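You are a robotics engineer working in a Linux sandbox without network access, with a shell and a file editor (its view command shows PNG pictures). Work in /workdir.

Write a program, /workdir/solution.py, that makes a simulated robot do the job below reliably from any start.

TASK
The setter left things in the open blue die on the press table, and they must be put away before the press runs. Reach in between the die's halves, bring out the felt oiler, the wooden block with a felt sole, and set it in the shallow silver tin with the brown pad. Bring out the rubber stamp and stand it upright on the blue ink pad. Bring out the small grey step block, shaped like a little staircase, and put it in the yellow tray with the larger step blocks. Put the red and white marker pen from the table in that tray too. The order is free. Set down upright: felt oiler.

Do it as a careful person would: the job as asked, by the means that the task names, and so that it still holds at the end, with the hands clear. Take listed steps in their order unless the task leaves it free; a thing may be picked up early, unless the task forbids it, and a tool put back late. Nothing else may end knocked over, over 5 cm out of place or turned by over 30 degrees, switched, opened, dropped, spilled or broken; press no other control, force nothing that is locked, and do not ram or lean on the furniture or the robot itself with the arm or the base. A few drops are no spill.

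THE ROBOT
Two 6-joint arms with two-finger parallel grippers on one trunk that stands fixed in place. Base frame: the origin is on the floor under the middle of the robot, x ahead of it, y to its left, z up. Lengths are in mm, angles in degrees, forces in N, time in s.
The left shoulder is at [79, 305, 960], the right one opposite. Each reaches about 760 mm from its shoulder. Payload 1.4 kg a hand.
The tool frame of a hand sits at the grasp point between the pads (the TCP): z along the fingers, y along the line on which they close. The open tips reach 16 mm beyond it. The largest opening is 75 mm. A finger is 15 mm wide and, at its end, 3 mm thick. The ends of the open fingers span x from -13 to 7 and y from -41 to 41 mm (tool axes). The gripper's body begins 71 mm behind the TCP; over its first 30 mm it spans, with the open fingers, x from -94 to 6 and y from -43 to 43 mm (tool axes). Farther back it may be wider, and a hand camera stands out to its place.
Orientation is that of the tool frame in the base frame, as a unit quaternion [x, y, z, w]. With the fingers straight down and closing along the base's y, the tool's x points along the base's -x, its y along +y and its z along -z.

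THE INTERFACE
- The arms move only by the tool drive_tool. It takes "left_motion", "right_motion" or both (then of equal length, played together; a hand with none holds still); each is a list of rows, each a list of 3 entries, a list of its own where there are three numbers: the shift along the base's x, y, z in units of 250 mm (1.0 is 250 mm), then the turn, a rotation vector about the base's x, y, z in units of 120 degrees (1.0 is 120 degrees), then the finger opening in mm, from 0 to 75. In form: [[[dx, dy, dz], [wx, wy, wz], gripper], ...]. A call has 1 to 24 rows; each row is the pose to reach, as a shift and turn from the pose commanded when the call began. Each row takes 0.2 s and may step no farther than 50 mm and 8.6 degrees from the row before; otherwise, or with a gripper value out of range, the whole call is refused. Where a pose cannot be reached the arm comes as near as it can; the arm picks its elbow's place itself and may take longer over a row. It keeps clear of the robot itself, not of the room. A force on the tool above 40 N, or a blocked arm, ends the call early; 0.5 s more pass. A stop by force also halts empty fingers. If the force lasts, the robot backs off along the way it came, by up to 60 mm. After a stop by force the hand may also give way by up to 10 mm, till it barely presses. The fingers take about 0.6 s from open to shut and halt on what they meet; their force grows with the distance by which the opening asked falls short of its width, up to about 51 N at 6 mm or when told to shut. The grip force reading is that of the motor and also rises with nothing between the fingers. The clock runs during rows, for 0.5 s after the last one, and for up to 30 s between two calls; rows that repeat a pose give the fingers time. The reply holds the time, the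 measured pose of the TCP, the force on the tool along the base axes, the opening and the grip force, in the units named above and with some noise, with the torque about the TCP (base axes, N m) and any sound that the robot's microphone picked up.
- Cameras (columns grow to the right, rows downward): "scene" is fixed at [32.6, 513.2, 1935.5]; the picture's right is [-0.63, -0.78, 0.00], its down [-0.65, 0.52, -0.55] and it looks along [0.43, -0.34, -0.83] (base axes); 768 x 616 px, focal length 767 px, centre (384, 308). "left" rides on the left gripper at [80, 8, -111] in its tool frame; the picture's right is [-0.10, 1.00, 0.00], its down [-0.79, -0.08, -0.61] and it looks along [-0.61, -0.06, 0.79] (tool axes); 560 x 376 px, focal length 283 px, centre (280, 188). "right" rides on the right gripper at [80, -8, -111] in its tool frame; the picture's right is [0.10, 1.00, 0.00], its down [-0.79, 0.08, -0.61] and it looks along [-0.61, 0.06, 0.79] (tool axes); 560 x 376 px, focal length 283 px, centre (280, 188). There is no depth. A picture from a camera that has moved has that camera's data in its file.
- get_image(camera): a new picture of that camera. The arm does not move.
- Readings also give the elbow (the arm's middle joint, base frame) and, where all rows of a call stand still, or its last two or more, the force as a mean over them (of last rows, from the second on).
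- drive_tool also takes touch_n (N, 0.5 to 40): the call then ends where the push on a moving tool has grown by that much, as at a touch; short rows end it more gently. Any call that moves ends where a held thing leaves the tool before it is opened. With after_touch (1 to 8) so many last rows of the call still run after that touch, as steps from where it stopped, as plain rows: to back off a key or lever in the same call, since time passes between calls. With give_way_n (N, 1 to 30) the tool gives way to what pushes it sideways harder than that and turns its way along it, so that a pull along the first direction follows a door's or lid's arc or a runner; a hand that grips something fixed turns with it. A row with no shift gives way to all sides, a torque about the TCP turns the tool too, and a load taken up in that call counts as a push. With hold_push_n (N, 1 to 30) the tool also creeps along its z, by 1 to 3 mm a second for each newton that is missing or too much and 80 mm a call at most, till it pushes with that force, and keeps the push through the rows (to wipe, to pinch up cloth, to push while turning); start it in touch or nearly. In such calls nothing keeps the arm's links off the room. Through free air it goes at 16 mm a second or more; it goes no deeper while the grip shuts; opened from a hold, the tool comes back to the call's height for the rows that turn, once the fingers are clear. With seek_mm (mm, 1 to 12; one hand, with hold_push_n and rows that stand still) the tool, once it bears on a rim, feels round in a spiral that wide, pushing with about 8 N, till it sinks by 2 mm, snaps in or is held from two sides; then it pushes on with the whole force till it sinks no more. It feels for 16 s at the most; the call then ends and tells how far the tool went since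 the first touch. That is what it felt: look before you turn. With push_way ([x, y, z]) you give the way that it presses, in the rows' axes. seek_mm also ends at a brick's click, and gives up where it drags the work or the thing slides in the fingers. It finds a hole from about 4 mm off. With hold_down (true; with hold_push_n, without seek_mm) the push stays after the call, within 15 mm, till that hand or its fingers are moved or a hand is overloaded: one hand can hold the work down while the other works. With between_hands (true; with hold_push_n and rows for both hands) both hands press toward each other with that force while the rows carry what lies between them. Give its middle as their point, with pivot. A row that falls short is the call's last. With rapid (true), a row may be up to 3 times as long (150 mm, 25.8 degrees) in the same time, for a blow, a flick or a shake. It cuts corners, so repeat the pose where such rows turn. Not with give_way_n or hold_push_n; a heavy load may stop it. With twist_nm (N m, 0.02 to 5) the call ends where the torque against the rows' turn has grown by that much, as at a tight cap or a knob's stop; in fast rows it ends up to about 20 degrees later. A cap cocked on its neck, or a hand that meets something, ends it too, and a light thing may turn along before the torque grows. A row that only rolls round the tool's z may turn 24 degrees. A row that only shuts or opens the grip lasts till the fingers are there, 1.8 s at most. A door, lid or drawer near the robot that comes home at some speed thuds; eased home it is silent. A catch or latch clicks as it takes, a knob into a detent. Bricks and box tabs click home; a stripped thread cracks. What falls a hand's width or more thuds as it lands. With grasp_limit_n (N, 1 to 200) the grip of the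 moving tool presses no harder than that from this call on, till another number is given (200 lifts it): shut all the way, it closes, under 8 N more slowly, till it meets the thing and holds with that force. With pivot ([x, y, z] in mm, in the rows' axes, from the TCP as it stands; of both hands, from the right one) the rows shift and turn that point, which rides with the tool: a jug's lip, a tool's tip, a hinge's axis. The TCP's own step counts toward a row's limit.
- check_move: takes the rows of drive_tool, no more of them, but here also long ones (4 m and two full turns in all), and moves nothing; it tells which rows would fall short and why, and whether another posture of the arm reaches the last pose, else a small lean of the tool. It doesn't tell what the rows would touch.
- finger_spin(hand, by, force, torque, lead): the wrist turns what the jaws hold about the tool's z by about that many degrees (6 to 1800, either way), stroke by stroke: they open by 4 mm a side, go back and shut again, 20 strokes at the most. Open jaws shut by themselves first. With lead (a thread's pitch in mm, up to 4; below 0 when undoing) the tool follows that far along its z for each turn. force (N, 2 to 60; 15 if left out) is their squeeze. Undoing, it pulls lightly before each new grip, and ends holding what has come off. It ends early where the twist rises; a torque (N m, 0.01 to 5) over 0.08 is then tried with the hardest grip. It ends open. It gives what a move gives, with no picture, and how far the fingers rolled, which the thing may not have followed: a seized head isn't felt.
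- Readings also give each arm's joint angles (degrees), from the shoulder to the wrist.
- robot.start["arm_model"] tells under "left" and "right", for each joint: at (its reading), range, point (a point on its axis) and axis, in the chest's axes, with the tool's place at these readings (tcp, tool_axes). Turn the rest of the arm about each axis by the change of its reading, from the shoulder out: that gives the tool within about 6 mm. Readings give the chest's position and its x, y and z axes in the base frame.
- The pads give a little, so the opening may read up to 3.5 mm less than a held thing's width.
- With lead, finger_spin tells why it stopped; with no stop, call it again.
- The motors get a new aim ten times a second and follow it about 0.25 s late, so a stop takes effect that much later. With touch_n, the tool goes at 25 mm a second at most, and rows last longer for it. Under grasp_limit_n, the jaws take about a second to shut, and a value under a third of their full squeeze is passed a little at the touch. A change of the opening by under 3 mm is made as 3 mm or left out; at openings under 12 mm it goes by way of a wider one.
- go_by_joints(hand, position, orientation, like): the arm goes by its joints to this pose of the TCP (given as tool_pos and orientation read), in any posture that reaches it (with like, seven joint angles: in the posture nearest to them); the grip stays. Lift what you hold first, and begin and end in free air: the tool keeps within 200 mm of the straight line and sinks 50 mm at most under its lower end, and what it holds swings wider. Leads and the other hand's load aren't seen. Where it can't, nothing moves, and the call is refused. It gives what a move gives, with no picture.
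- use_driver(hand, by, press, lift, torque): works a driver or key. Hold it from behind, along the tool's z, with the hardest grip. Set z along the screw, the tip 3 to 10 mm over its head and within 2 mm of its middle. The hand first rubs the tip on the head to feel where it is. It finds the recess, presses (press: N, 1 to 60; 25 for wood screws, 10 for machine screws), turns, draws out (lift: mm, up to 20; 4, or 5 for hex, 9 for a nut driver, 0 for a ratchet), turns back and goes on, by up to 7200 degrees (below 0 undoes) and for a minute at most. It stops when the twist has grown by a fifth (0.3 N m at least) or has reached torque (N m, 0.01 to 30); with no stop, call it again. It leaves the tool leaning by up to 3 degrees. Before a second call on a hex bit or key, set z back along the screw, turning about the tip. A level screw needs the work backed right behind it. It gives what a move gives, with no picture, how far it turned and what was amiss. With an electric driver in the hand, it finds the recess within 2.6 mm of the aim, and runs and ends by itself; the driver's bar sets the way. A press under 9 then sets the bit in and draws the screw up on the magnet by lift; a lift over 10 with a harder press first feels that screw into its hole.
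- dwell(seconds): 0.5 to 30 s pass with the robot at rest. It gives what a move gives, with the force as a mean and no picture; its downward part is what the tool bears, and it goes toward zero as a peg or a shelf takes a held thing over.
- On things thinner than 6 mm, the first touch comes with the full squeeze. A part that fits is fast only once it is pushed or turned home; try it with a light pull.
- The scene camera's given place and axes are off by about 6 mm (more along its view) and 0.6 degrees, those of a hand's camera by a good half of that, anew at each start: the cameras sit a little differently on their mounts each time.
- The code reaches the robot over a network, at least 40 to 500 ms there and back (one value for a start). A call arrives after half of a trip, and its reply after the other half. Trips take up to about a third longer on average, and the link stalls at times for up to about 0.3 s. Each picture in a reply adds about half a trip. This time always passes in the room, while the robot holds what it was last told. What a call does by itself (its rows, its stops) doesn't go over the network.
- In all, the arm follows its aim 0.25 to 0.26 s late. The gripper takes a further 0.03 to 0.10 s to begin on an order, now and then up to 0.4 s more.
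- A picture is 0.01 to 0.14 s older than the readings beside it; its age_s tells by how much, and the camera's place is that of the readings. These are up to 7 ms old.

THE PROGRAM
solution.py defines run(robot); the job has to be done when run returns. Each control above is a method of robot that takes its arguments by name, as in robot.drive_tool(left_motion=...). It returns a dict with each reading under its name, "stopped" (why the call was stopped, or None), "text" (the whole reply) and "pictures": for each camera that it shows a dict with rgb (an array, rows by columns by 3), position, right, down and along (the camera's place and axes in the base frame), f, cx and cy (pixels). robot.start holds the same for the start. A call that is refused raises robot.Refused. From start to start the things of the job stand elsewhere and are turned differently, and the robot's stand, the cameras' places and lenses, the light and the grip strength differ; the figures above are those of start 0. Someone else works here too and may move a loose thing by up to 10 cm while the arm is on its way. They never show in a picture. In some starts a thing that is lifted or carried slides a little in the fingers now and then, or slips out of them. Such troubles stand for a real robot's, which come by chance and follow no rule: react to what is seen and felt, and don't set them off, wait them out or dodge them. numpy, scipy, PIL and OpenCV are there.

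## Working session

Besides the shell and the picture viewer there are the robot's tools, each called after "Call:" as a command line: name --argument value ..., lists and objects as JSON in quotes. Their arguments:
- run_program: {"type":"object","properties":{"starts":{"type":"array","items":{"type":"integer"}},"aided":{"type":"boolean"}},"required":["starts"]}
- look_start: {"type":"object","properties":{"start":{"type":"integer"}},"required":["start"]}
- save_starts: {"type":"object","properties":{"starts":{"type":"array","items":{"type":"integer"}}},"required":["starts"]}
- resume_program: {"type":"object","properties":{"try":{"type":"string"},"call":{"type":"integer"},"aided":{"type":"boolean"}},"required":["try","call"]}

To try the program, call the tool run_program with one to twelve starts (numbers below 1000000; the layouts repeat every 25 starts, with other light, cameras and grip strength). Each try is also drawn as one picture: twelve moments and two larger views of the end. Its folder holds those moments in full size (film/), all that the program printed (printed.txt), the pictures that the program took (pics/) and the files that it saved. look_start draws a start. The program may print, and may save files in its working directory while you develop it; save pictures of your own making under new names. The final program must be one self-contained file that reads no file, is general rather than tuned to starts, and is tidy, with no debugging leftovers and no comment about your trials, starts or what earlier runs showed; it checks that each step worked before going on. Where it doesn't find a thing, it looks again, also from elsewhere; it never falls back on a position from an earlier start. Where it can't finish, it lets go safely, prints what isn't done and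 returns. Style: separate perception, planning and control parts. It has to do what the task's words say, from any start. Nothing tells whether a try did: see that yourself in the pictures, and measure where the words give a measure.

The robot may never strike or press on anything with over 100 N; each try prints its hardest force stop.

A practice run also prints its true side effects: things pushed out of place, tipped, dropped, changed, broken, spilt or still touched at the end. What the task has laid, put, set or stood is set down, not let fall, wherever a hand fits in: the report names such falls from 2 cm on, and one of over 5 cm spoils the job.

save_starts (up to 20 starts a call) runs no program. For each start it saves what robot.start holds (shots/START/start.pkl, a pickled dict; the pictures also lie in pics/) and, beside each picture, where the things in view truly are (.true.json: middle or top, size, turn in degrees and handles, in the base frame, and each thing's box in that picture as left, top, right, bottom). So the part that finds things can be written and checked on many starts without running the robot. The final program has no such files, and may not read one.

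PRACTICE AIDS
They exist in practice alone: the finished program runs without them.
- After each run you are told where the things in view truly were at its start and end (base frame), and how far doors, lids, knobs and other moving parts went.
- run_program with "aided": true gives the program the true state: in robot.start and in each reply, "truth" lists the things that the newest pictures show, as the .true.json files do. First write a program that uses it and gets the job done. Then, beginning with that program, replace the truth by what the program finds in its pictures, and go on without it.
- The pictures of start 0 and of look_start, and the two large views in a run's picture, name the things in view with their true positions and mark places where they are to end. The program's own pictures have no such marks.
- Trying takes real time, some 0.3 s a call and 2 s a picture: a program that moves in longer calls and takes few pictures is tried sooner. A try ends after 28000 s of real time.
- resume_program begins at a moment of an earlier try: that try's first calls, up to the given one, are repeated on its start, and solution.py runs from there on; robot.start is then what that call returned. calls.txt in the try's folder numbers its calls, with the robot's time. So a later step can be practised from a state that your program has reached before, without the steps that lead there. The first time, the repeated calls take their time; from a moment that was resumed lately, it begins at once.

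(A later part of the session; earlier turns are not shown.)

Call:
run_program --starts '[246,0,2,4,11,15]' --aided true

```text
start 246: the program ran to its end; ended at 483 s after 151 calls; force stops 0; side effects: small step block was let fall 25 cm into its place; picture: runs/024_start246/film.png
truly, at the start (base frame, mm): felt oiler middle [687.0, 30.0, 1133.0], turned -90.0 degrees; oil tin top [390.0, 100.0, 904.0], turned -90.0 degrees; rubber stamp middle [690.0, -70.0, 1149.0], turned -90.0 degrees; ink pad top [376.0, -74.0, 914.0], turned -138.0 degrees; small step block middle [690.0, -180.0, 1127.0], turned -90.0 degrees; parts tray middle [400.0, -300.0, 937.0], turned -90.0 degrees; marker pen middle [535.0, -3.0, 909.0], turned 85.0 degrees; large step block middle [350.0, -338.0, 924.0], turned -91.0 degrees; large step block middle [350.0, -263.0, 924.0], turned -95.0 degrees; oil pad tin middle [390.0, 100.0, 908.0], turned -90.0 degrees; large step block middle [430.0, -338.0, 924.0], turned -83.0 degrees; large step block middle [430.0, -263.0, 924.0], turned -81.0 degrees; clamp nut middle [612.0, 272.0, 946.0], turned -90.0 degrees; front die strap middle [612.0, 290.0, 928.0], turned -90.0 degrees; front heel block middle [612.0, 355.0, 909.0], turned -90.0 degrees; strap clamp middle [610.0, 550.0, 910.0], turned -86.0 degrees
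truly, at the end (base frame, mm): felt oiler middle [687.0, 30.0, 1133.0], turned -90.0 degrees; oil tin top [390.0, 100.0, 904.0], turned -90.0 degrees; rubber stamp middle [380.0, -73.0, 953.0], turned -138.0 degrees; ink pad top [376.0, -74.0, 914.0], turned -138.0 degrees; small step block middle [462.0, -349.0, 921.0], turned -80.0 degrees; parts tray middle [400.0, -300.0, 937.0], turned -90.0 degrees; marker pen middle [500.0, -1.0, 908.0], turned 87.0 degrees; large step block middle [350.0, -338.0, 924.0], turned -91.0 degrees; large step block middle [350.0, -263.0, 924.0], turned -95.0 degrees; large step block middle [420.0, -342.0, 924.0], turned -78.0 degrees; large step block middle [426.0, -260.0, 924.0], turned -82.0 degrees
truly, parts that move: die lifter pad slides from 0 (shut) to 52 (open) mm: -0 at the start, -0 to -0 on the way, -0 at the end
Setback: the small step block slipped out of the fingers.
RESULT small step block True
Setback: the rubber stamp slipped out of the fingers.
RESULT rubber stamp True
All four things are put away.
cpu 218.603779021 real 1385.5076367855072 MB 235

start 0: the program ran to its end; ended at 431 s after 83 calls; force stops 0; side effects: none; picture: runs/024_start0/film.png
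truly, at the start (base frame, mm): felt oiler middle [737.0, 380.0, 1133.0], turned -90.0 degrees; oil tin top [440.0, 450.0, 904.0], turned -90.0 degrees; rubber stamp middle [740.0, 280.0, 1149.0], turned -90.0 degrees; small step block middle [740.0, 170.0, 1127.0], turned -90.0 degrees; parts tray middle [450.0, 50.0, 937.0], turned -90.0 degrees; marker pen middle [578.0, 415.0, 909.0], turned -79.0 degrees; ink pad middle [421.0, 287.0, 908.0], turned -69.0 degrees; oil pad tin middle [440.0, 450.0, 908.0], turned -90.0 degrees; large step block middle [400.0, 87.0, 924.0], turned -95.0 degrees; large step block middle [400.0, 12.0, 924.0], turned -91.0 degrees; large step block middle [480.0, 87.0, 924.0], turned -81.0 degrees; large step block middle [480.0, 12.0, 924.0], turned -83.0 degrees; spanner middle [670.0, -530.0, 904.0], turned -82.0 degrees; clamp nut middle [662.0, 622.0, 946.0], turned -90.0 degrees
truly, at the end (base frame, mm): felt oiler middle [737.0, 380.0, 1133.0], turned -90.0 degrees; oil tin top [440.0, 450.0, 904.0], turned -90.0 degrees; rubber stamp middle [740.0, 280.0, 1149.0], turned -90.0 degrees; ink pad top [387.0, 274.0, 914.0], turned -69.0 degrees; small step block middle [600.0, 34.0, 908.0], turned -112.0 degrees; parts tray middle [449.0, 50.0, 937.0], turned -90.0 degrees; marker pen middle [578.0, 415.0, 909.0], turned -79.0 degrees; large step block middle [480.0, 13.0, 924.0], turned -83.0 degrees; large step block middle [400.0, 12.0, 924.0], turned -91.0 degrees; large step block middle [480.0, 87.0, 924.0], turned -81.0 degrees; large step block middle [400.0, 87.0, 924.0], turned -95.0 degrees; clamp nut middle [800.0, -124.0, 946.0], turned -90.0 degrees; rear die strap middle [800.0, -140.0, 928.0], turned -90.0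 degrees; rear heel block middle [800.0, -205.0, 909.0], turned -90.0 degrees; oil pad tin middle [440.0, 450.0, 908.0], turned -90.0 degrees; ink pad middle [421.0, 287.0, 908.0], turned -69.0 degrees
truly, parts that move: die lifter pad slides from 0 (shut) to 52 (open) mm: -0 at the start, -0 to -0 on the way, -0 at the end
Setback: the small step block slipped out of the fingers.
Setback: no grip brings the small step block to the yellow tray.
Setback: no grip brings the small step block to the yellow tray.
Setback: no grip brings the small step block to the yellow tray.
Setback: no grip brings the small step block to the yellow tray.
Setback: no grip brings the small step block to the yellow tray.
~~^^^^^^^^^^^^^^^^^^^^^^^^^^^^^^^^^^^^^^^^^^^^^^^^^^^^^^^^^
  File "solution.py", line 2121, in <genexpr>
    if not any(self.tour(kind, lead) for lead in self.eyes.leads(kind)):
               ~~~~~~~~~^^^^^^^^^^^^
  File "solution.py", line 2102, in tour
    result = self.look_at(kind, lead._replace(places=places[distances < 200]))
  File "solution.py", line 2080, in look_at
    return self.eyes.look_from_hand(arm, [kind], lead).get(kind, NO_MATCH)
           ~~~~~~~~~~~~~~~~~~~~~~~~^^^^^^^^^^^^^^^^^^^
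  File "solution.py", line 1365, in look_from_hand
    seen, guesses = self._recognise(picture, wanted, lead=lead), {}
                    ~~~~~~~~~~~~~~~^^^^^^^^^^^^^^^^^^^^^^^^^^^^
  File "solution.py", line 1412, in _recognise
    result = match(picture, kind, known.pose, screens)
  File "solution.py", line 1093, in match
    outline, rise = fitted(picture, kind, guess, screens, widely), guess.value[2]
                    ~~~~~~^^^^^^^^^^^^^^^^^^^^^^^^^^^^^^^^^^^^^^^
  File "solution.py", line 1076, in fitted
    fit.fine((5, 4))
    ~~~~~~~~^^^^^^^^
  File "solution.py", line 943, in fine
    edges, clarity = self._edges(*self._linearised()[:2], reach)
                                  ~~~~~~~~~~~~~~~~^^
  File "solution.py", line 891, in _linearised
    return [np.concatenate(column) for column in zip(*parts)]
            ~~~~~~~~~~~~~~^^^^^^^^
  File "solution.py", line 2398, in _alarm
    def _alarm(*a): raise _Late()
                    ^^^^^^^^^^^^^
<run_path>._Late

cpu 317.658564007 real 1500.062035560608 MB 199

start 2: the program ran to its end; ended at 485 s after 154 calls; force stops 0; side effects: none; picture: runs/024_start2/film.png
truly, at the start (base frame, mm): felt oiler middle [687.0, 230.0, 1133.0], turned -90.0 degrees; oil tin top [381.0, 268.0, 904.0], turned -173.0 degrees; rubber stamp middle [690.0, 130.0, 1149.0], turned -90.0 degrees; ink pad top [382.0, 136.0, 914.0], turned -180.0 degrees; small step block middle [690.0, 20.0, 1127.0], turned -90.0 degrees; parts tray middle [400.0, -100.0, 937.0], turned -90.0 degrees; marker pen middle [536.0, 87.0, 909.0], turned 128.0 degrees; oil pad tin middle [381.0, 268.0, 908.0], turned -173.0 degrees; ink pad middle [382.0, 100.0, 908.0], turned -180.0 degrees; large step block middle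 [350.0, -138.0, 924.0], turned -91.0 degrees; clamp nut middle [612.0, 472.0, 946.0], turned -90.0 degrees; front die strap middle [612.0, 490.0, 928.0], turned -90.0 degrees; large step block middle [430.0, -138.0, 924.0], turned -83.0 degrees; large step block middle [350.0, -63.0, 924.0], turned -95.0 degrees; large step block middle [430.0, -63.0, 924.0], turned -81.0 degrees; front heel block middle [612.0, 555.0, 909.0], turned -90.0 degrees
truly, at the end (base frame, mm): felt oiler middle [687.0, 230.0, 1133.0], turned -90.0 degrees; oil tin top [381.0, 268.0, 904.0], turned -173.0 degrees; rubber stamp middle [384.0, 135.0, 953.0], turned -177.0 degrees; ink pad top [382.0, 136.0, 914.0], turned 180.0 degrees; small step block middle [390.0, -77.0, 920.0], turned -100.0 degrees; parts tray middle [400.0, -100.0, 937.0], turned -90.0 degrees; marker pen middle [536.0, 87.0, 909.0], turned 128.0 degrees; oil pad tin middle [381.0, 268.0, 908.0], turned -173.0 degrees
truly, parts that move: die lifter pad slides from 0 (shut) to 52 (open) mm: -0 at the start, -0 to -0 on the way, -0 at the end
Setback: the small step block slipped out of the fingers.
RESULT small step block True
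Setback: the rubber stamp slipped out of the fingers.
RESULT rubber stamp True
All four things are put away.
cpu 207.791593473 real 1360.554408788681 MB 246

start 4: the program ran to its end; ended at 558 s after 159 calls; force stops 0; side effects: none; picture: runs/024_start4/film.png
truly, at the start (base frame, mm): felt oiler middle [737.0, -120.0, 1133.0], turned -90.0 degrees; oil tin top [443.0, -21.0, 904.0], turned -2.0 degrees; rubber stamp middle [740.0, -220.0, 1149.0], turned -90.0 degrees; ink pad top [404.0, -220.0, 914.0], turned -90.0 degrees; small step block middle [740.0, -330.0, 1127.0], turned -90.0 degrees; parts tray middle [443.0, -469.0, 937.0], turned -100.0 degrees; marker pen middle [554.0, -199.0, 909.0], turned 104.0 degrees; ink pad middle [440.0, -220.0, 908.0], turned -90.0 degrees; large step block middle [400.0, -424.0, 924.0], turned -104.0 degrees; large step block middle [387.0, -498.0, 924.0], turned -101.0 degrees; large step block middle [479.0, -437.0, 924.0], turned -91.0 degrees; large step block middle [466.0, -511.0, 924.0], turned -92.0 degrees; oil pad tin middle [443.0, -21.0, 908.0], turned -2.0 degrees; strap clamp middle [660.0, 400.0, 910.0], turned -86.0 degrees; front heel block middle [662.0, 205.0, 909.0], turned -90.0 degrees; front die strap middle [662.0, 140.0, 928.0], turned -90.0 degrees
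truly, at the end (base frame, mm): felt oiler middle [737.0, -120.0, 1133.0], turned -90.0 degrees; oil tin top [443.0, -21.0, 904.0], turned -2.0 degrees; rubber stamp middle [413.0, -215.0, 953.0], turned -90.0 degrees; ink pad top [404.0, -220.0, 914.0], turned -90.0 degrees; small step block middle [435.0, -469.0, 921.0], turned 79.0 degrees; parts tray middle [443.0, -469.0, 937.0], turned -100.0 degrees; marker pen middle [554.0, -199.0, 909.0], turned 104.0 degrees; large step block middle [387.0, -498.0, 924.0], turned -101.0 degrees; large step block middle [400.0, -424.0, 924.0], turned -104.0 degrees; large step block middle [466.0, -511.0, 924.0], turned -92.0 degrees; large step block middle [479.0, -437.0, 924.0], turned -91.0 degrees
truly, parts that move: die lifter pad slides from 0 (shut) to 52 (open) mm: -0 at the start, -0 to -0 on the way, -0 at the end
Setback: the small step block slipped out of the fingers.
RESULT small step block True
Setback: the right arm cannot reach that far.
Setback: there is no free way for the right arm.
Setback: there is no free way for the right arm.
Setback: there is no free way for the right arm.
Setback: the rubber stamp slipped out of the fingers.
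Setback: the right arm was stopped (stopped in row 21 (right hand): the arm was blocked; the commanded pose is now the measured one).
RESULT rubber stamp True
All four things are put away.
cpu 229.439524044 real 1488.8086516857147 MB 221

start 11: the program ran to its end; ended at 351 s after 70 calls; force stops 0; side effects: small step block was let fall 24 cm into its place; picture: runs/024_start11/film.png
truly, at the start (base frame, mm): felt oiler middle [687.0, 30.0, 1133.0], turned -90.0 degrees; oil tin top [390.0, 100.0, 904.0], turned -90.0 degrees; rubber stamp middle [690.0, -70.0, 1149.0], turned -90.0 degrees; ink pad top [398.0, -78.0, 914.0], turned 79.0 degrees; small step block middle [690.0, -180.0, 1127.0], turned -90.0 degrees; parts tray middle [410.0, -263.0, 937.0], turned -77.0 degrees; marker pen middle [486.0, 100.0, 909.0], turned -83.0 degrees; large step block middle [370.0, -311.0, 924.0], turned -78.0 degrees; oil pad tin middle [390.0, 100.0, 908.0], turned -90.0 degrees; large step block middle [353.0, -238.0, 924.0], turned -82.0 degrees; large step block middle [448.0, -293.0, 924.0], turned -70.0 degrees; clamp nut middle [612.0, 272.0, 946.0], turned -90.0 degrees; large step block middle [431.0, -220.0, 924.0], turned -68.0 degrees; front die strap middle [612.0, 290.0, 928.0], turned -90.0 degrees; front heel block middle [612.0, 355.0, 909.0], turned -90.0 degrees; ink pad middle [362.0, -71.0, 908.0], turned 79.0 degrees
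truly, at the end (base frame, mm): felt oiler middle [687.0, 30.0, 1133.0], turned -90.0 degrees; oil tin top [390.0, 100.0, 904.0], turned -90.0 degrees; rubber stamp middle [690.0, -70.0, 1149.0], turned -90.0 degrees; ink pad top [398.0, -78.0, 914.0], turned 79.0 degrees; small step block middle [562.0, -233.0, 914.0], turned 114.0 degrees; parts tray middle [409.0, -263.0, 937.0], turned -77.0 degrees; marker pen middle [486.0, 100.0, 909.0], turned -83.0 degrees; large step block middle [447.0, -293.0, 924.0], turned -70.0 degrees; large step block middle [430.0, -220.0, 924.0], turned -68.0 degrees; large step block middle [369.0, -311.0, 924.0], turned -78.0 degrees; large step block middle [352.0, -238.0, 924.0], turned -82.0 degrees; ink pad middle [362.0, -71.0, 908.0], turned 79.0 degrees; rear die strap middle [750.0, -490.0, 928.0], turned -90.0 degrees; die lifter pad middle [830.0, -70.0, 1104.0], slid to -0.0 (shut 0.0, open 52.0); rear heel block middle [750.0, -555.0, 909.0], turned -90.0 degrees; oil pad tin middle [390.0, 100.0, 908.0], turned -90.0 degrees
truly, parts that move: die lifter pad slides from 0 (shut) to 52 (open) mm: -0 at the start, -0 to -0 on the way, -0 at the end
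Setback: the small step block slipped out of the fingers.
 lead)
  File "solution.py", line 1444, in _search
    tipped = search(picture, kind, lead.places, screens, kind.rests[1:], count // 2 + 1)
  File "solution.py", line 1188, in search
    trials.append(first_fit(picture, kind, pose))
                  ~~~~~~~~~^^^^^^^^^^^^^^^^^^^^^
  File "solution.py", line 1165, in first_fit
    scores = outline.distinctness(picture, shifts)
  File "solution.py", line 835, in distinctness
    layers, probes, signs = self.probes(picture, 1.5)
                            ~~~~~~~~~~~^^^^^^^^^^^^^^
  File "solution.py", line 813, in probes
    _, pixels, normals, cores = self.drawn(picture)
                                ~~~~~~~~~~^^^^^^^^^
  File "solution.py", line 807, in drawn
    normals = unit(picture.project(points + self.tangents @ pose.R.T) - pixels)[:, ::-1] * (-1, 1)
              ~~~~^^^^^^^^^^^^^^^^^^^^^^^^^^^^^^^^^^^^^^^^^^^^^^^^^^^^^^^^^^^^^
  File "solution.py", line 64, in unit
    return vector / np.maximum(np.linalg.norm(vector, axis=-1, keepdims=True), 1e-9)
                               ~~~~~~~~~~~~~~^^^^^^^^^^^^^^^^^^^^^^^^^^^^^^^^
    return sqrt(add.reduce(s, axis=axis, keepdims=keepdims))
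                ~~~~~~~~~~^^^^^^^^^^^^^^^^^^^^^^^^^^^^^^^^^
  File "solution.py", line 2398, in _alarm
    def _alarm(*a): raise _Late()
                    ^^^^^^^^^^^^^
<run_path>._Late

cpu 362.568692367 real 1500.1383554935455 MB 194

start 15: the program ran to its end; ended at 391 s after 86 calls; force stops 1, the hardest at 43 N; side effects: block tray was pushed out of place; ink pad was pushed out of place; block tray is still touched; picture: runs/024_start15/film.png
truly, at the start (base frame, mm): felt oiler middle [687.0, 130.0, 1133.0], turned -90.0 degrees; oil tin top [406.0, 199.0, 904.0], turned 80.0 degrees; rubber stamp middle [690.0, 30.0, 1149.0], turned -90.0 degrees; ink pad top [408.0, 27.0, 914.0], turned 93.0 degrees; small step block middle [690.0, -80.0, 1127.0], turned -90.0 degrees; parts tray middle [400.0, -200.0, 937.0], turned -90.0 degrees; marker pen middle [508.0, -1.0, 909.0], turned 92.0 degrees; oil pad tin middle [406.0, 199.0, 908.0], turned 80.0 degrees; large step block middle [350.0, -238.0, 924.0], turned -91.0 degrees; ink pad middle [372.0, 25.0, 908.0], turned 93.0 degrees; large step block middle [430.0, -238.0, 924.0], turned -83.0 degrees; clamp nut middle [612.0, 372.0, 946.0], turned -90.0 degrees; large step block middle [350.0, -163.0, 924.0], turned -95.0 degrees; front die strap middle [612.0, 390.0, 928.0], turned -90.0 degrees; front heel block middle [612.0, 455.0, 909.0], turned -90.0 degrees; large step block middle [430.0, -163.0, 924.0], turned -81.0 degrees
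truly, at the end (base frame, mm): felt oiler middle [687.0, 130.0, 1133.0], turned -90.0 degrees; rubber stamp middle [690.0, 30.0, 1149.0], turned -90.0 degrees; small step block middle [370.0, -71.0, 1003.0], turned -49.0 degrees; parts tray middle [334.0, 54.0, 1008.0], turned -150.0 degrees; marker pen middle [508.0, -1.0, 909.0], turned 92.0 degrees; ink pad middle [389.0, 79.0, 908.0], turned 84.0 degrees; large step block middle [264.0, 81.0, 992.0], turned -150.0 degrees; large step block middle [330.0, 119.0, 991.0], turned -150.0 degrees; large step block middle [248.0, 108.0, 990.0], turned -150.0 degrees; large step block middle [314.0, 146.0, 989.0], turned -150.0 degrees; oil pad tin middle [406.0, 199.0, 908.0], turned 80.0 degrees
truly, parts that move: die lifter pad slides from 0 (shut) to 52 (open) mm: -0 at the start, -0 to -0 on the way, -0 at the end
Setback: the small step block slipped out of the fingers.
Setback: the right arm was stopped (stopped in row 20 (right hand): the force on the tool passed its limit at 43 N (the readings are from after the stop); the commanded pose is now the measured one).
Setback: the right arm was stopped (stopped in row 19 (right hand): the arm was blocked (hand on something outside); the commanded pose is now the measured one).
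Setback: the right arm was stopped (stopped in row 4 (right hand): the arm was blocked (hand on something outside); the commanded pose is now the measured one).
~~~~~^^^^^^^^^^^^^^^^^^^^^^^^^^^^^^^^^^^^^^^^^^^^^^^^^^^
  File "solution.py", line 2201, in put_down
    self.go(arm, tool.shifted(places.hover * UP))
    ~~~~~~~^^^^^^^^^^^^^^^^^^^^^^^^^^^^^^^^^^^^^^
  File "solution.py", line 2040, in go
    self.travel(arm, arm.joints_for(pose))
    ~~~~~~~~~~~^^^^^^^^^^^^^^^^^^^^^^^^^^^
  File "solution.py", line 2416, in travel
    try: _travel(self, arm, joints)
         ~~~~~~~^^^^^^^^^^^^^^^^^^^
  File "solution.py", line 2029, in travel
    arm.follow(path, 0.7 if arm.held else 1.0)
    ~~~~~~~~~~^^^^^^^^^^^^^^^^^^^^^^^^^^^^^^^^
  File "solution.py", line 1914, in follow
    if not self._drive(*poses[0].offset(poses[1:]), **options):
           ~~~~~~~~~~~^^^^^^^^^^^^^^^^^^^^^^^^^^^^^^^^^^^^^^^^
  File "solution.py", line 2426, in _drive
    return _drive0(self, shifts, spins, **options)
  File "solution.py", line 1884, in _drive
    reply = self.robot.drive_tool(**{f"{self.side}_motion": rows}, **options)
  File "solution.py", line 2391, in call
    reply = getattr(s.r, name)(**kw); _S["n"] += 1
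    return self._answer()
           ~~~~~~~~~~~~^^
    nap()
    ~~~^^
       ~~~~~~~~~~~~~^^^^^^^^^^^^^^^^^^^^
  File "solution.py", line 2398, in _alarm
    def _alarm(*a): raise _Late()
                    ^^^^^^^^^^^^^
<run_path>._Late

cpu 294.584164506 real 1500.0354571342468 MB 317
```

```bash
cd /workdir; sed -n '/DROP/,$p' runs/024_start15/log.txt | grep -v "see yellow\|see ink\|see oil\|see marker\|see felt\|see rubber" | cut -c1-260 | head -120
```

```text
[29 118s] DROP small step block 3 14 [ 579.  -143.7 1196.3]
[30 127s]     d r 3 [ 576.9 -144.3 1195.6] 69 F [ 0.3  0.4 -1. ] gap 0.0 held [ 251.8 -129.4   35.2] z 925.0 (-177.0, 90)
[30 127s] SETBACK the small step block slipped out of the fingers
[31 128s]     d r 3 [ 576.9 -144.  1195.6] 69 F [1.2 1.  0.4] gap 30.1 
[32 130s]     d r 3 [ 577.  -144.6 1196.4] 69 F [ 0.3 -0.2 -0.5] gap 74.7 
[33 134s]     d r 18 [ 418.1 -451.2 1094.2] 39 F [ 4.5 -0.8  3.2] gap 74.7 
[34 138s]     d r 18 [ 101.6 -547.7 1019. ] 6 F [ 0.7  2.3 -1.2] gap 74.7 
[36 138s]   spot [ 548.  -185.9  900. ] 0.66
[36 138s]   spot [ 548.2 -257.9  900. ] 0.35
[36 138s]   spot [ 313.5 -248.2  905. ] 0.44
[36 138s]   spot [ 535.8 -113.9  900. ] 0.19
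[37 148s]     d l 22 [347.2 340.4 962.9] 9 F [-3.5 -0.4 -1.2] gap 75.0 
[38 153s]     d l 22 [515.  -61.2 998.4] 50 F [-4.3  3.2 -1.4] gap 75.0 
[38 153s]   settled [ 3. -5.  1.] [-0.3 -0.7 -0.8]
[39 153s]   register 0.46 128 [-0.4 -0.5 -0.4 -0.3 -0.7 -0.1  0.3  1.9 -0. ]
[39 153s]   miss small step block 0.0 0.0
[39 153s]   see small step block 0.69 0.86
[39 153s]   view left True err [-0.3 -0.2 -0.3 -1.3 -0.2 -0.3 -4.   2.2 -1. ] [('tray', [9.0, 3.0, 2.0]), ('block', [13.0, 44.0, 0.0])]
[40 188s]     d l 23 [ 459.   378.3 1139. ] 44 F [4.3 0.7 3. ] gap 75.0 
[41 194s]     d l 23 [ 105.8  541.2 1015.6] 6 F [ 0.5 -1.8 -0.1] gap 75.0 
[42 199s]     d r 21 [ 348.7 -513.  1024.6] 18 F [-3.1  3.3 -2.1] gap 74.7 
[43 204s]     d r 21 [ 522.5 -231.5 1005.3] 35 F [-3.7  0.3 -1.6] gap 74.7 
[43 204s]   settled [ 1.1  2.5 -3.8] [0.5 0.  0.4]
[44 204s]   register 0.67 259 [-1.5 -0.3 -0.2  0.1 -1.   0.7 -2.   4.7  0.4]
[44 204s]   miss small step block 0.46 0.72
[44 204s]   see small step block 0.68 0.78
[44 204s]   view right True err [ -1.5   0.2  -0.7  -2.6  -4.4   1.2 -11.2  -1.6  -1.6] [('tray', [8.0, -0.0, 2.0]), ('block', [12.0, 6.0, 0.0])]
[45 235s]     d r 5 [ 519.5 -269.   986.8] 39 F [ 6.6 -0.9  1.9] gap 74.7 
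[45 235s]   settled [-1.5 -2.4 10.7] [ 0.3 -1.2 -0.3]
[46 235s]   register 0.77 276 [ 0.2  0.  -0.4  0.4 -0.1  0.3  0.5 -0.6 -0.2]
[46 235s]   see small step block 0.71 0.82
[46 235s]   view right True err [ -1.5   0.1  -0.7  -2.5  -4.5   1.3 -11.1  -1.   -1.8] [('tray', [7.0, -3.0, 2.0]), ('block', [10.0, 4.0, 0.0])]
[46 235s] PLAN small step block 0 right 55.6 [ 378.9 -185.7  930.5] [  3.3  37.4  66.6  61.6  63.4 -80.1] [ 21.7   2.7 113.7  35.6 100.9  19.6]
[47 249s]     d r 8 [ 518.1 -266.7 1008.7] 31 F [-0.4 -0.6 -1.6] gap 61.7 
[47 249s]   settled [ 1.6  1.3 -0. ] [-1.  -0.6 -0.1]
[48 249s]   register 0.6 250 [-0.1  0.   0.1 -0.1  0.   0.1  0.1 -0.1  0.3]
[48 249s]   see small step block 0.65 0.88
[48 249s]   view right True err [ -1.6   0.1  -0.6  -2.7  -4.6   1.4 -11.4  -0.7  -2.3] [('tray', [8.0, 1.0, 2.0]), ('block', [8.0, 5.0, 0.0])]
[49 253s]     d r 6 [ 525.8 -253.7  982.3] 30 F [-3.6 -1.  -1.5] gap 61.7 
[50 255s]     d r 4 [ 526.  -253.7  973.8] 30 F [-4.8  0.1 -2.1] gap 61.7 
[50 255s]   settled [ 0.7  0.7 -0.2] [ 0.1  0.2 -0.1]
[51 257s]     d r 7 [ 533.2 -236.6  934.4] 30 F [-0.1 -1.2  1.9] gap 61.7 
[52 258s]     d r 4 [ 531.7 -237.   929.3] 30 F [1.4 0.3 1.6] gap 61.7 
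[52 258s]   settled [-0.4 -0.2  1.4] [-0.1 -0.1 -0.1]
[52 258s]   grip small step block tool [ 531.7 -237.   929.3] true (array([ 526., -232.,  925.]), -177.0, 90) force [1.4 0.3 1.6]
[53 264s]     d r 3 [ 524.9 -237.9  926.6] 29 F [ 4.2 -0.6  3.6] gap 37.4 
[53 264s]   gap 37.4 32
[54 266s]     d r 6 [ 523.3 -239.6  927.8] 29 F [-2.7  0.8 -5.2] gap 36.0 held [ 5.7  2.5 -4. ] z 926.0 (11.0, 90)
[55 268s]     d r 5 [ 523.  -239.9  930.4] 28 F [-5.3 -0.2 -9. ] gap 35.3 held [ 5.7  3.2 -3.4] z 928.0 (1.0, 90)
[56 269s]     d r 5 [ 522.9 -239.9  933.7] 28 F [ -7.3   0.8 -11.1] gap 34.7 held [ 6.3  3.2 -2.2] z 930.0 (-4.0, 90)
[57 271s]     d r 5 [ 524.5 -238.8  937.2] 28 F [-10.5   0.5 -13.8] gap 34.7 held [ 4.8  3.7 -0.8] z 933.0 (-4.0, 90)
[58 272s]     d r 5 [ 530.5 -237.4  946.1] 28 F [ -9.7   1.2 -15.8] gap 34.7 held [4.6 2.7 0.2] z 941.0 (-3.0, 90)
[59 274s]     d r 8 [ 532.7 -243.3  949.9] 28 F [  5.2   2.  -14.1] gap 34.7 held [3.8 1.9 0.5] z 945.0 (-3.0, 90)
[59 274s]   ! None None ['right hand out of reach, approached as far as the arm can: row 3 (row 3: joint 4 at its end (1 is at the shoulder); short by 16.0 mm and 0.0 degrees)']
[60 275s]     d r 8 [ 532.6 -245.   950.6] 28 F [  2.1   2.2 -14.7] gap 34.7 held [4.  1.9 0.1] z 946.0 (-3.0, 90)
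[60 275s]   ! None None ['right hand out of reach, approached as far as the arm can: row 2 (row 2: joint 4 at its end (1 is at the shoulder); short by 9.0 mm and 0.0 degrees)']
[61 276s]     d r 8 [ 532.6 -249.8  957.3] 28 F [  9.    0.9 -13.2] gap 34.7 held [4.5 1.  0.7] z 952.0 (-4.0, 91)
[61 276s]   ! None None ['right hand out of reach, approached as far as the arm can: row 2 (row 2: joint 4 at its end (1 is at the shoulder); short by 8.0 mm and 0.0 degrees)']
[62 277s]     d r 7 [ 532.3 -252.1  960.3] 28 F [ 17.6   0.9 -11.2] gap 34.9 held [5.1 0.8 0.3] z 955.0 (-5.0, 91)
[62 277s]   ! None None ['right hand out of reach, approached as far as the arm can: row 2 (row 2: joint 4 at its end (1 is at the shoulder); short by 13.0 mm and 0.0 degrees)']
[63 278s]     d r 7 [ 532.4 -253.8  965.3] 28 F [ 15.5   1.3 -11.9] gap 34.9 held [4.4 1.  0.6] z 960.0 (-7.0, 91)
[63 278s]   ! None None ['right hand out of reach, approached as far as the arm can: row 2 (row 2: joint 4 at its end (1 is at the shoulder); short by 13.0 mm and 1.0 degrees)']
[63 278s]   settled [-14.6 -12.7  39.6] [ 1.9  0.9 -1.3]
[64 282s]     d r 23 [ 522.2 -229.6  921. ] 18 F [-7.6 -0.9  0.5] gap 35.6 held [  6.2   2.  -10.9] z 925.0 (97.0, 90)
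[64 282s]   ! stopped in row 20 (right hand): the force on the tool passed its limit at 43 N (the readings are from after the stop); the commanded pose is now the measured one None []
[65 282s] SETBACK the right arm was stopped (stopped in row 20 (right hand): the force on the tool passed its limit at 43 N (the readings are from after the stop); the commanded pose is now the measured one)
[65 282s]   placing 10 29.3 [ 380.5 -182.   930.5] 0 [ 21.3   2.8 114.2  34.4  99.4  21.1]
[66 295s]     d r 19 [ 576.6 -306.5 1085.1] 38 F [  3.8   0.7 -17.5] gap 35.6 held [ 2.2  4.  -7. ] z 1084.0 (-12.0, 90)
[67 300s]     d r 19 [ 450.9 -363.9 1180.1] 44 F [ -3.3  -1.2 -18.9] gap 35.6 held [ 4.6  4.4 -8.5] z 1179.0 (-32.0, 89)
[67 300s]   ! stopped in row 19 (right hand): the arm was blocked (hand on something outside); the commanded pose is now the measured one None []
[68 300s] SETBACK the right arm was stopped (stopped in row 19 (right hand): the arm was blocked (hand on something outside); the commanded pose is now the measured one)
[68 300s]   placing 10 29.3 [ 380.5 -182.   930.5] 0 [ 21.3   2.8 114.2  34.4  99.4  21.1]
[69 311s]     d r 16 [ 400.3 -250.  1072.7] 35 F [  1.   -0.6 -17.3] gap 35.6 held [ 8.4 -0.5 -7.4] z 1073.0 (-59.0, 89)
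[70 315s]     d r 16 [ 353.9 -206.5 1042.2] 34 F [ -3.3  -4.6 -22.5] gap 35.6 held [ 7.7 -5.7 -6.3] z 1044.0 (-80.0, 83)
[71 318s]     d r 14 [ 359.1 -209.2  977.9] 24 F [  5.    3.4 -17.1] gap 35.8 held [ 8.9 -7.9 -6.7] z 978.0 (-74.0, 84)
[72 321s]     d r 9 [ 385.7 -190.1  991.3] 26 F [ -6.   -0.6 -21.2] gap 35.8 held [11.1 -7.3 -7.5] z 990.0 (-24.0, 82)
[73 323s]     d r 6 [ 399.6 -183.9 1019.4] 29 F [ -5.9  -2.6 -23.5] gap 35.8 held [10.9 -6.2 -7.3] z 1018.0 (-14.0, 79)
[74 325s]     d r 4 [ 356.5 -220.9  984.2] 21 F [ 1.1 -2.3 -9.4] gap 34.9 held [ 9.1 -7.2 -6.8] z 985.0 (-86.0, 90)
[74 325s]   ! stopped in row 4 (right hand): the arm was blocked (hand on something outside); the commanded pose is now the measured one None []
[75 325s] SETBACK the right arm was stopped (stopped in row 4 (right hand): the arm was blocked (hand on something outside); the commanded pose is now the measured one)
[76 328s]     d r 7 [ 362.3 -220.9 1017.7] 21 F [ -6.3  -3.2 -22.8] gap 35.6 held [ 9.3 -5.9 -5.3] z 1017.0 (-90.0, 91)
[76 328s]   placing 10 29.3 [ 380.5 -182.   930.5] 0 [ 21.3   2.8 114.2  34.4  99.4  21.1]
[77 337s]     d r 11 [ 363.5 -203.9  978.6] 25 F [  7.    1.9 -15.9] gap 35.8 held [ 9.7 -8.  -6.2] z 978.0 (-64.0, 83)
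[78 339s]     d r 8 [ 380.7 -185.1  990.8] 27 F [ -4.4  -1.7 -23.8] gap 35.8 held [11.  -7.  -6.5] z 989.0 (-33.0, 80)
[79 341s]     d r 6 [ 391.4 -180.  1016.9] 30 F [ -5.4  -2.1 -23.9] gap 35.8 held [11.7 -6.2 -7.2] z 1015.0 (-17.0, 78)
[79 341s]   settled [-5.5 -1.9  3.6] [-0.6 -0.4  0.8]
[80 341s]   grip 0.84 1.0 [-0.3 -0.3  2.2] [-0.6 12.2  0.8]
[80 341s]   register 0.25 247 [-0.3  0.1 -1.4  0.3  0.1 -0.2 -0.9 -0.3  0.9]
[80 341s]   miss yellow tray 0.47 0.42
[80 341s]   view right False err [ -1.6   0.1  -0.6  -2.7  -4.6   1.4 -11.4  -0.7  -2.3] []
[81 356s]     d r 11 [ 399.8 -208.3 1062.2] 24 F [ -6.7  -0.5 -24.8] gap 36.0 held [ 9.9 -3.9 -4.8] z 1061.0 (21.0, 85)
[82 358s]     d r 7 [ 371.  -203.2 1040.9] 21 F [  0.9  -0.1 -18.4] gap 36.0 held [ 9.1 -4.3 -3.6] z 1039.0 (-10.0, 87)
[83 360s]     d r 5 [ 359.6 -208.8 1028.1] 20 F [  5.9   1.3 -15.7] gap 36.0 held [ 9.8 -5.3 -4.5] z 1027.0 (-51.0, 88)
[83 360s]   settled [ 3.  -0.1 -3.6] [ 0.  -0.2 -1.8]
[84 360s]   grip 0.86 1.0 [ 0.9 -0.   1. ] [-0.2  0.8  0.4]
[84 360s]   register 0.61 228 [-0.4  0.9 -0.5  1.4  1.1 -0.8 -0.8  0.4  1.3]
[84 360s]   miss yellow tray 0.0 0.0
[84 360s]   miss ink pad 0.09 0.87
[84 360s]   view right True err [ -2.1   1.   -1.1  -1.3  -3.5   0.6 -12.2  -0.2  -1. ] []
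[85 360s]   miss yellow tray 0.0 0.0
[85 360s]   large 0.58 1.0
[85 360s]   placing 10 34.7 [352.  -71.9 930.5] 0 [35.4 20.1 91.1 51.8 87.9  4. ]
[85 360s] cpu 294.584164506 real 1500.0354571342468 MB 317
```

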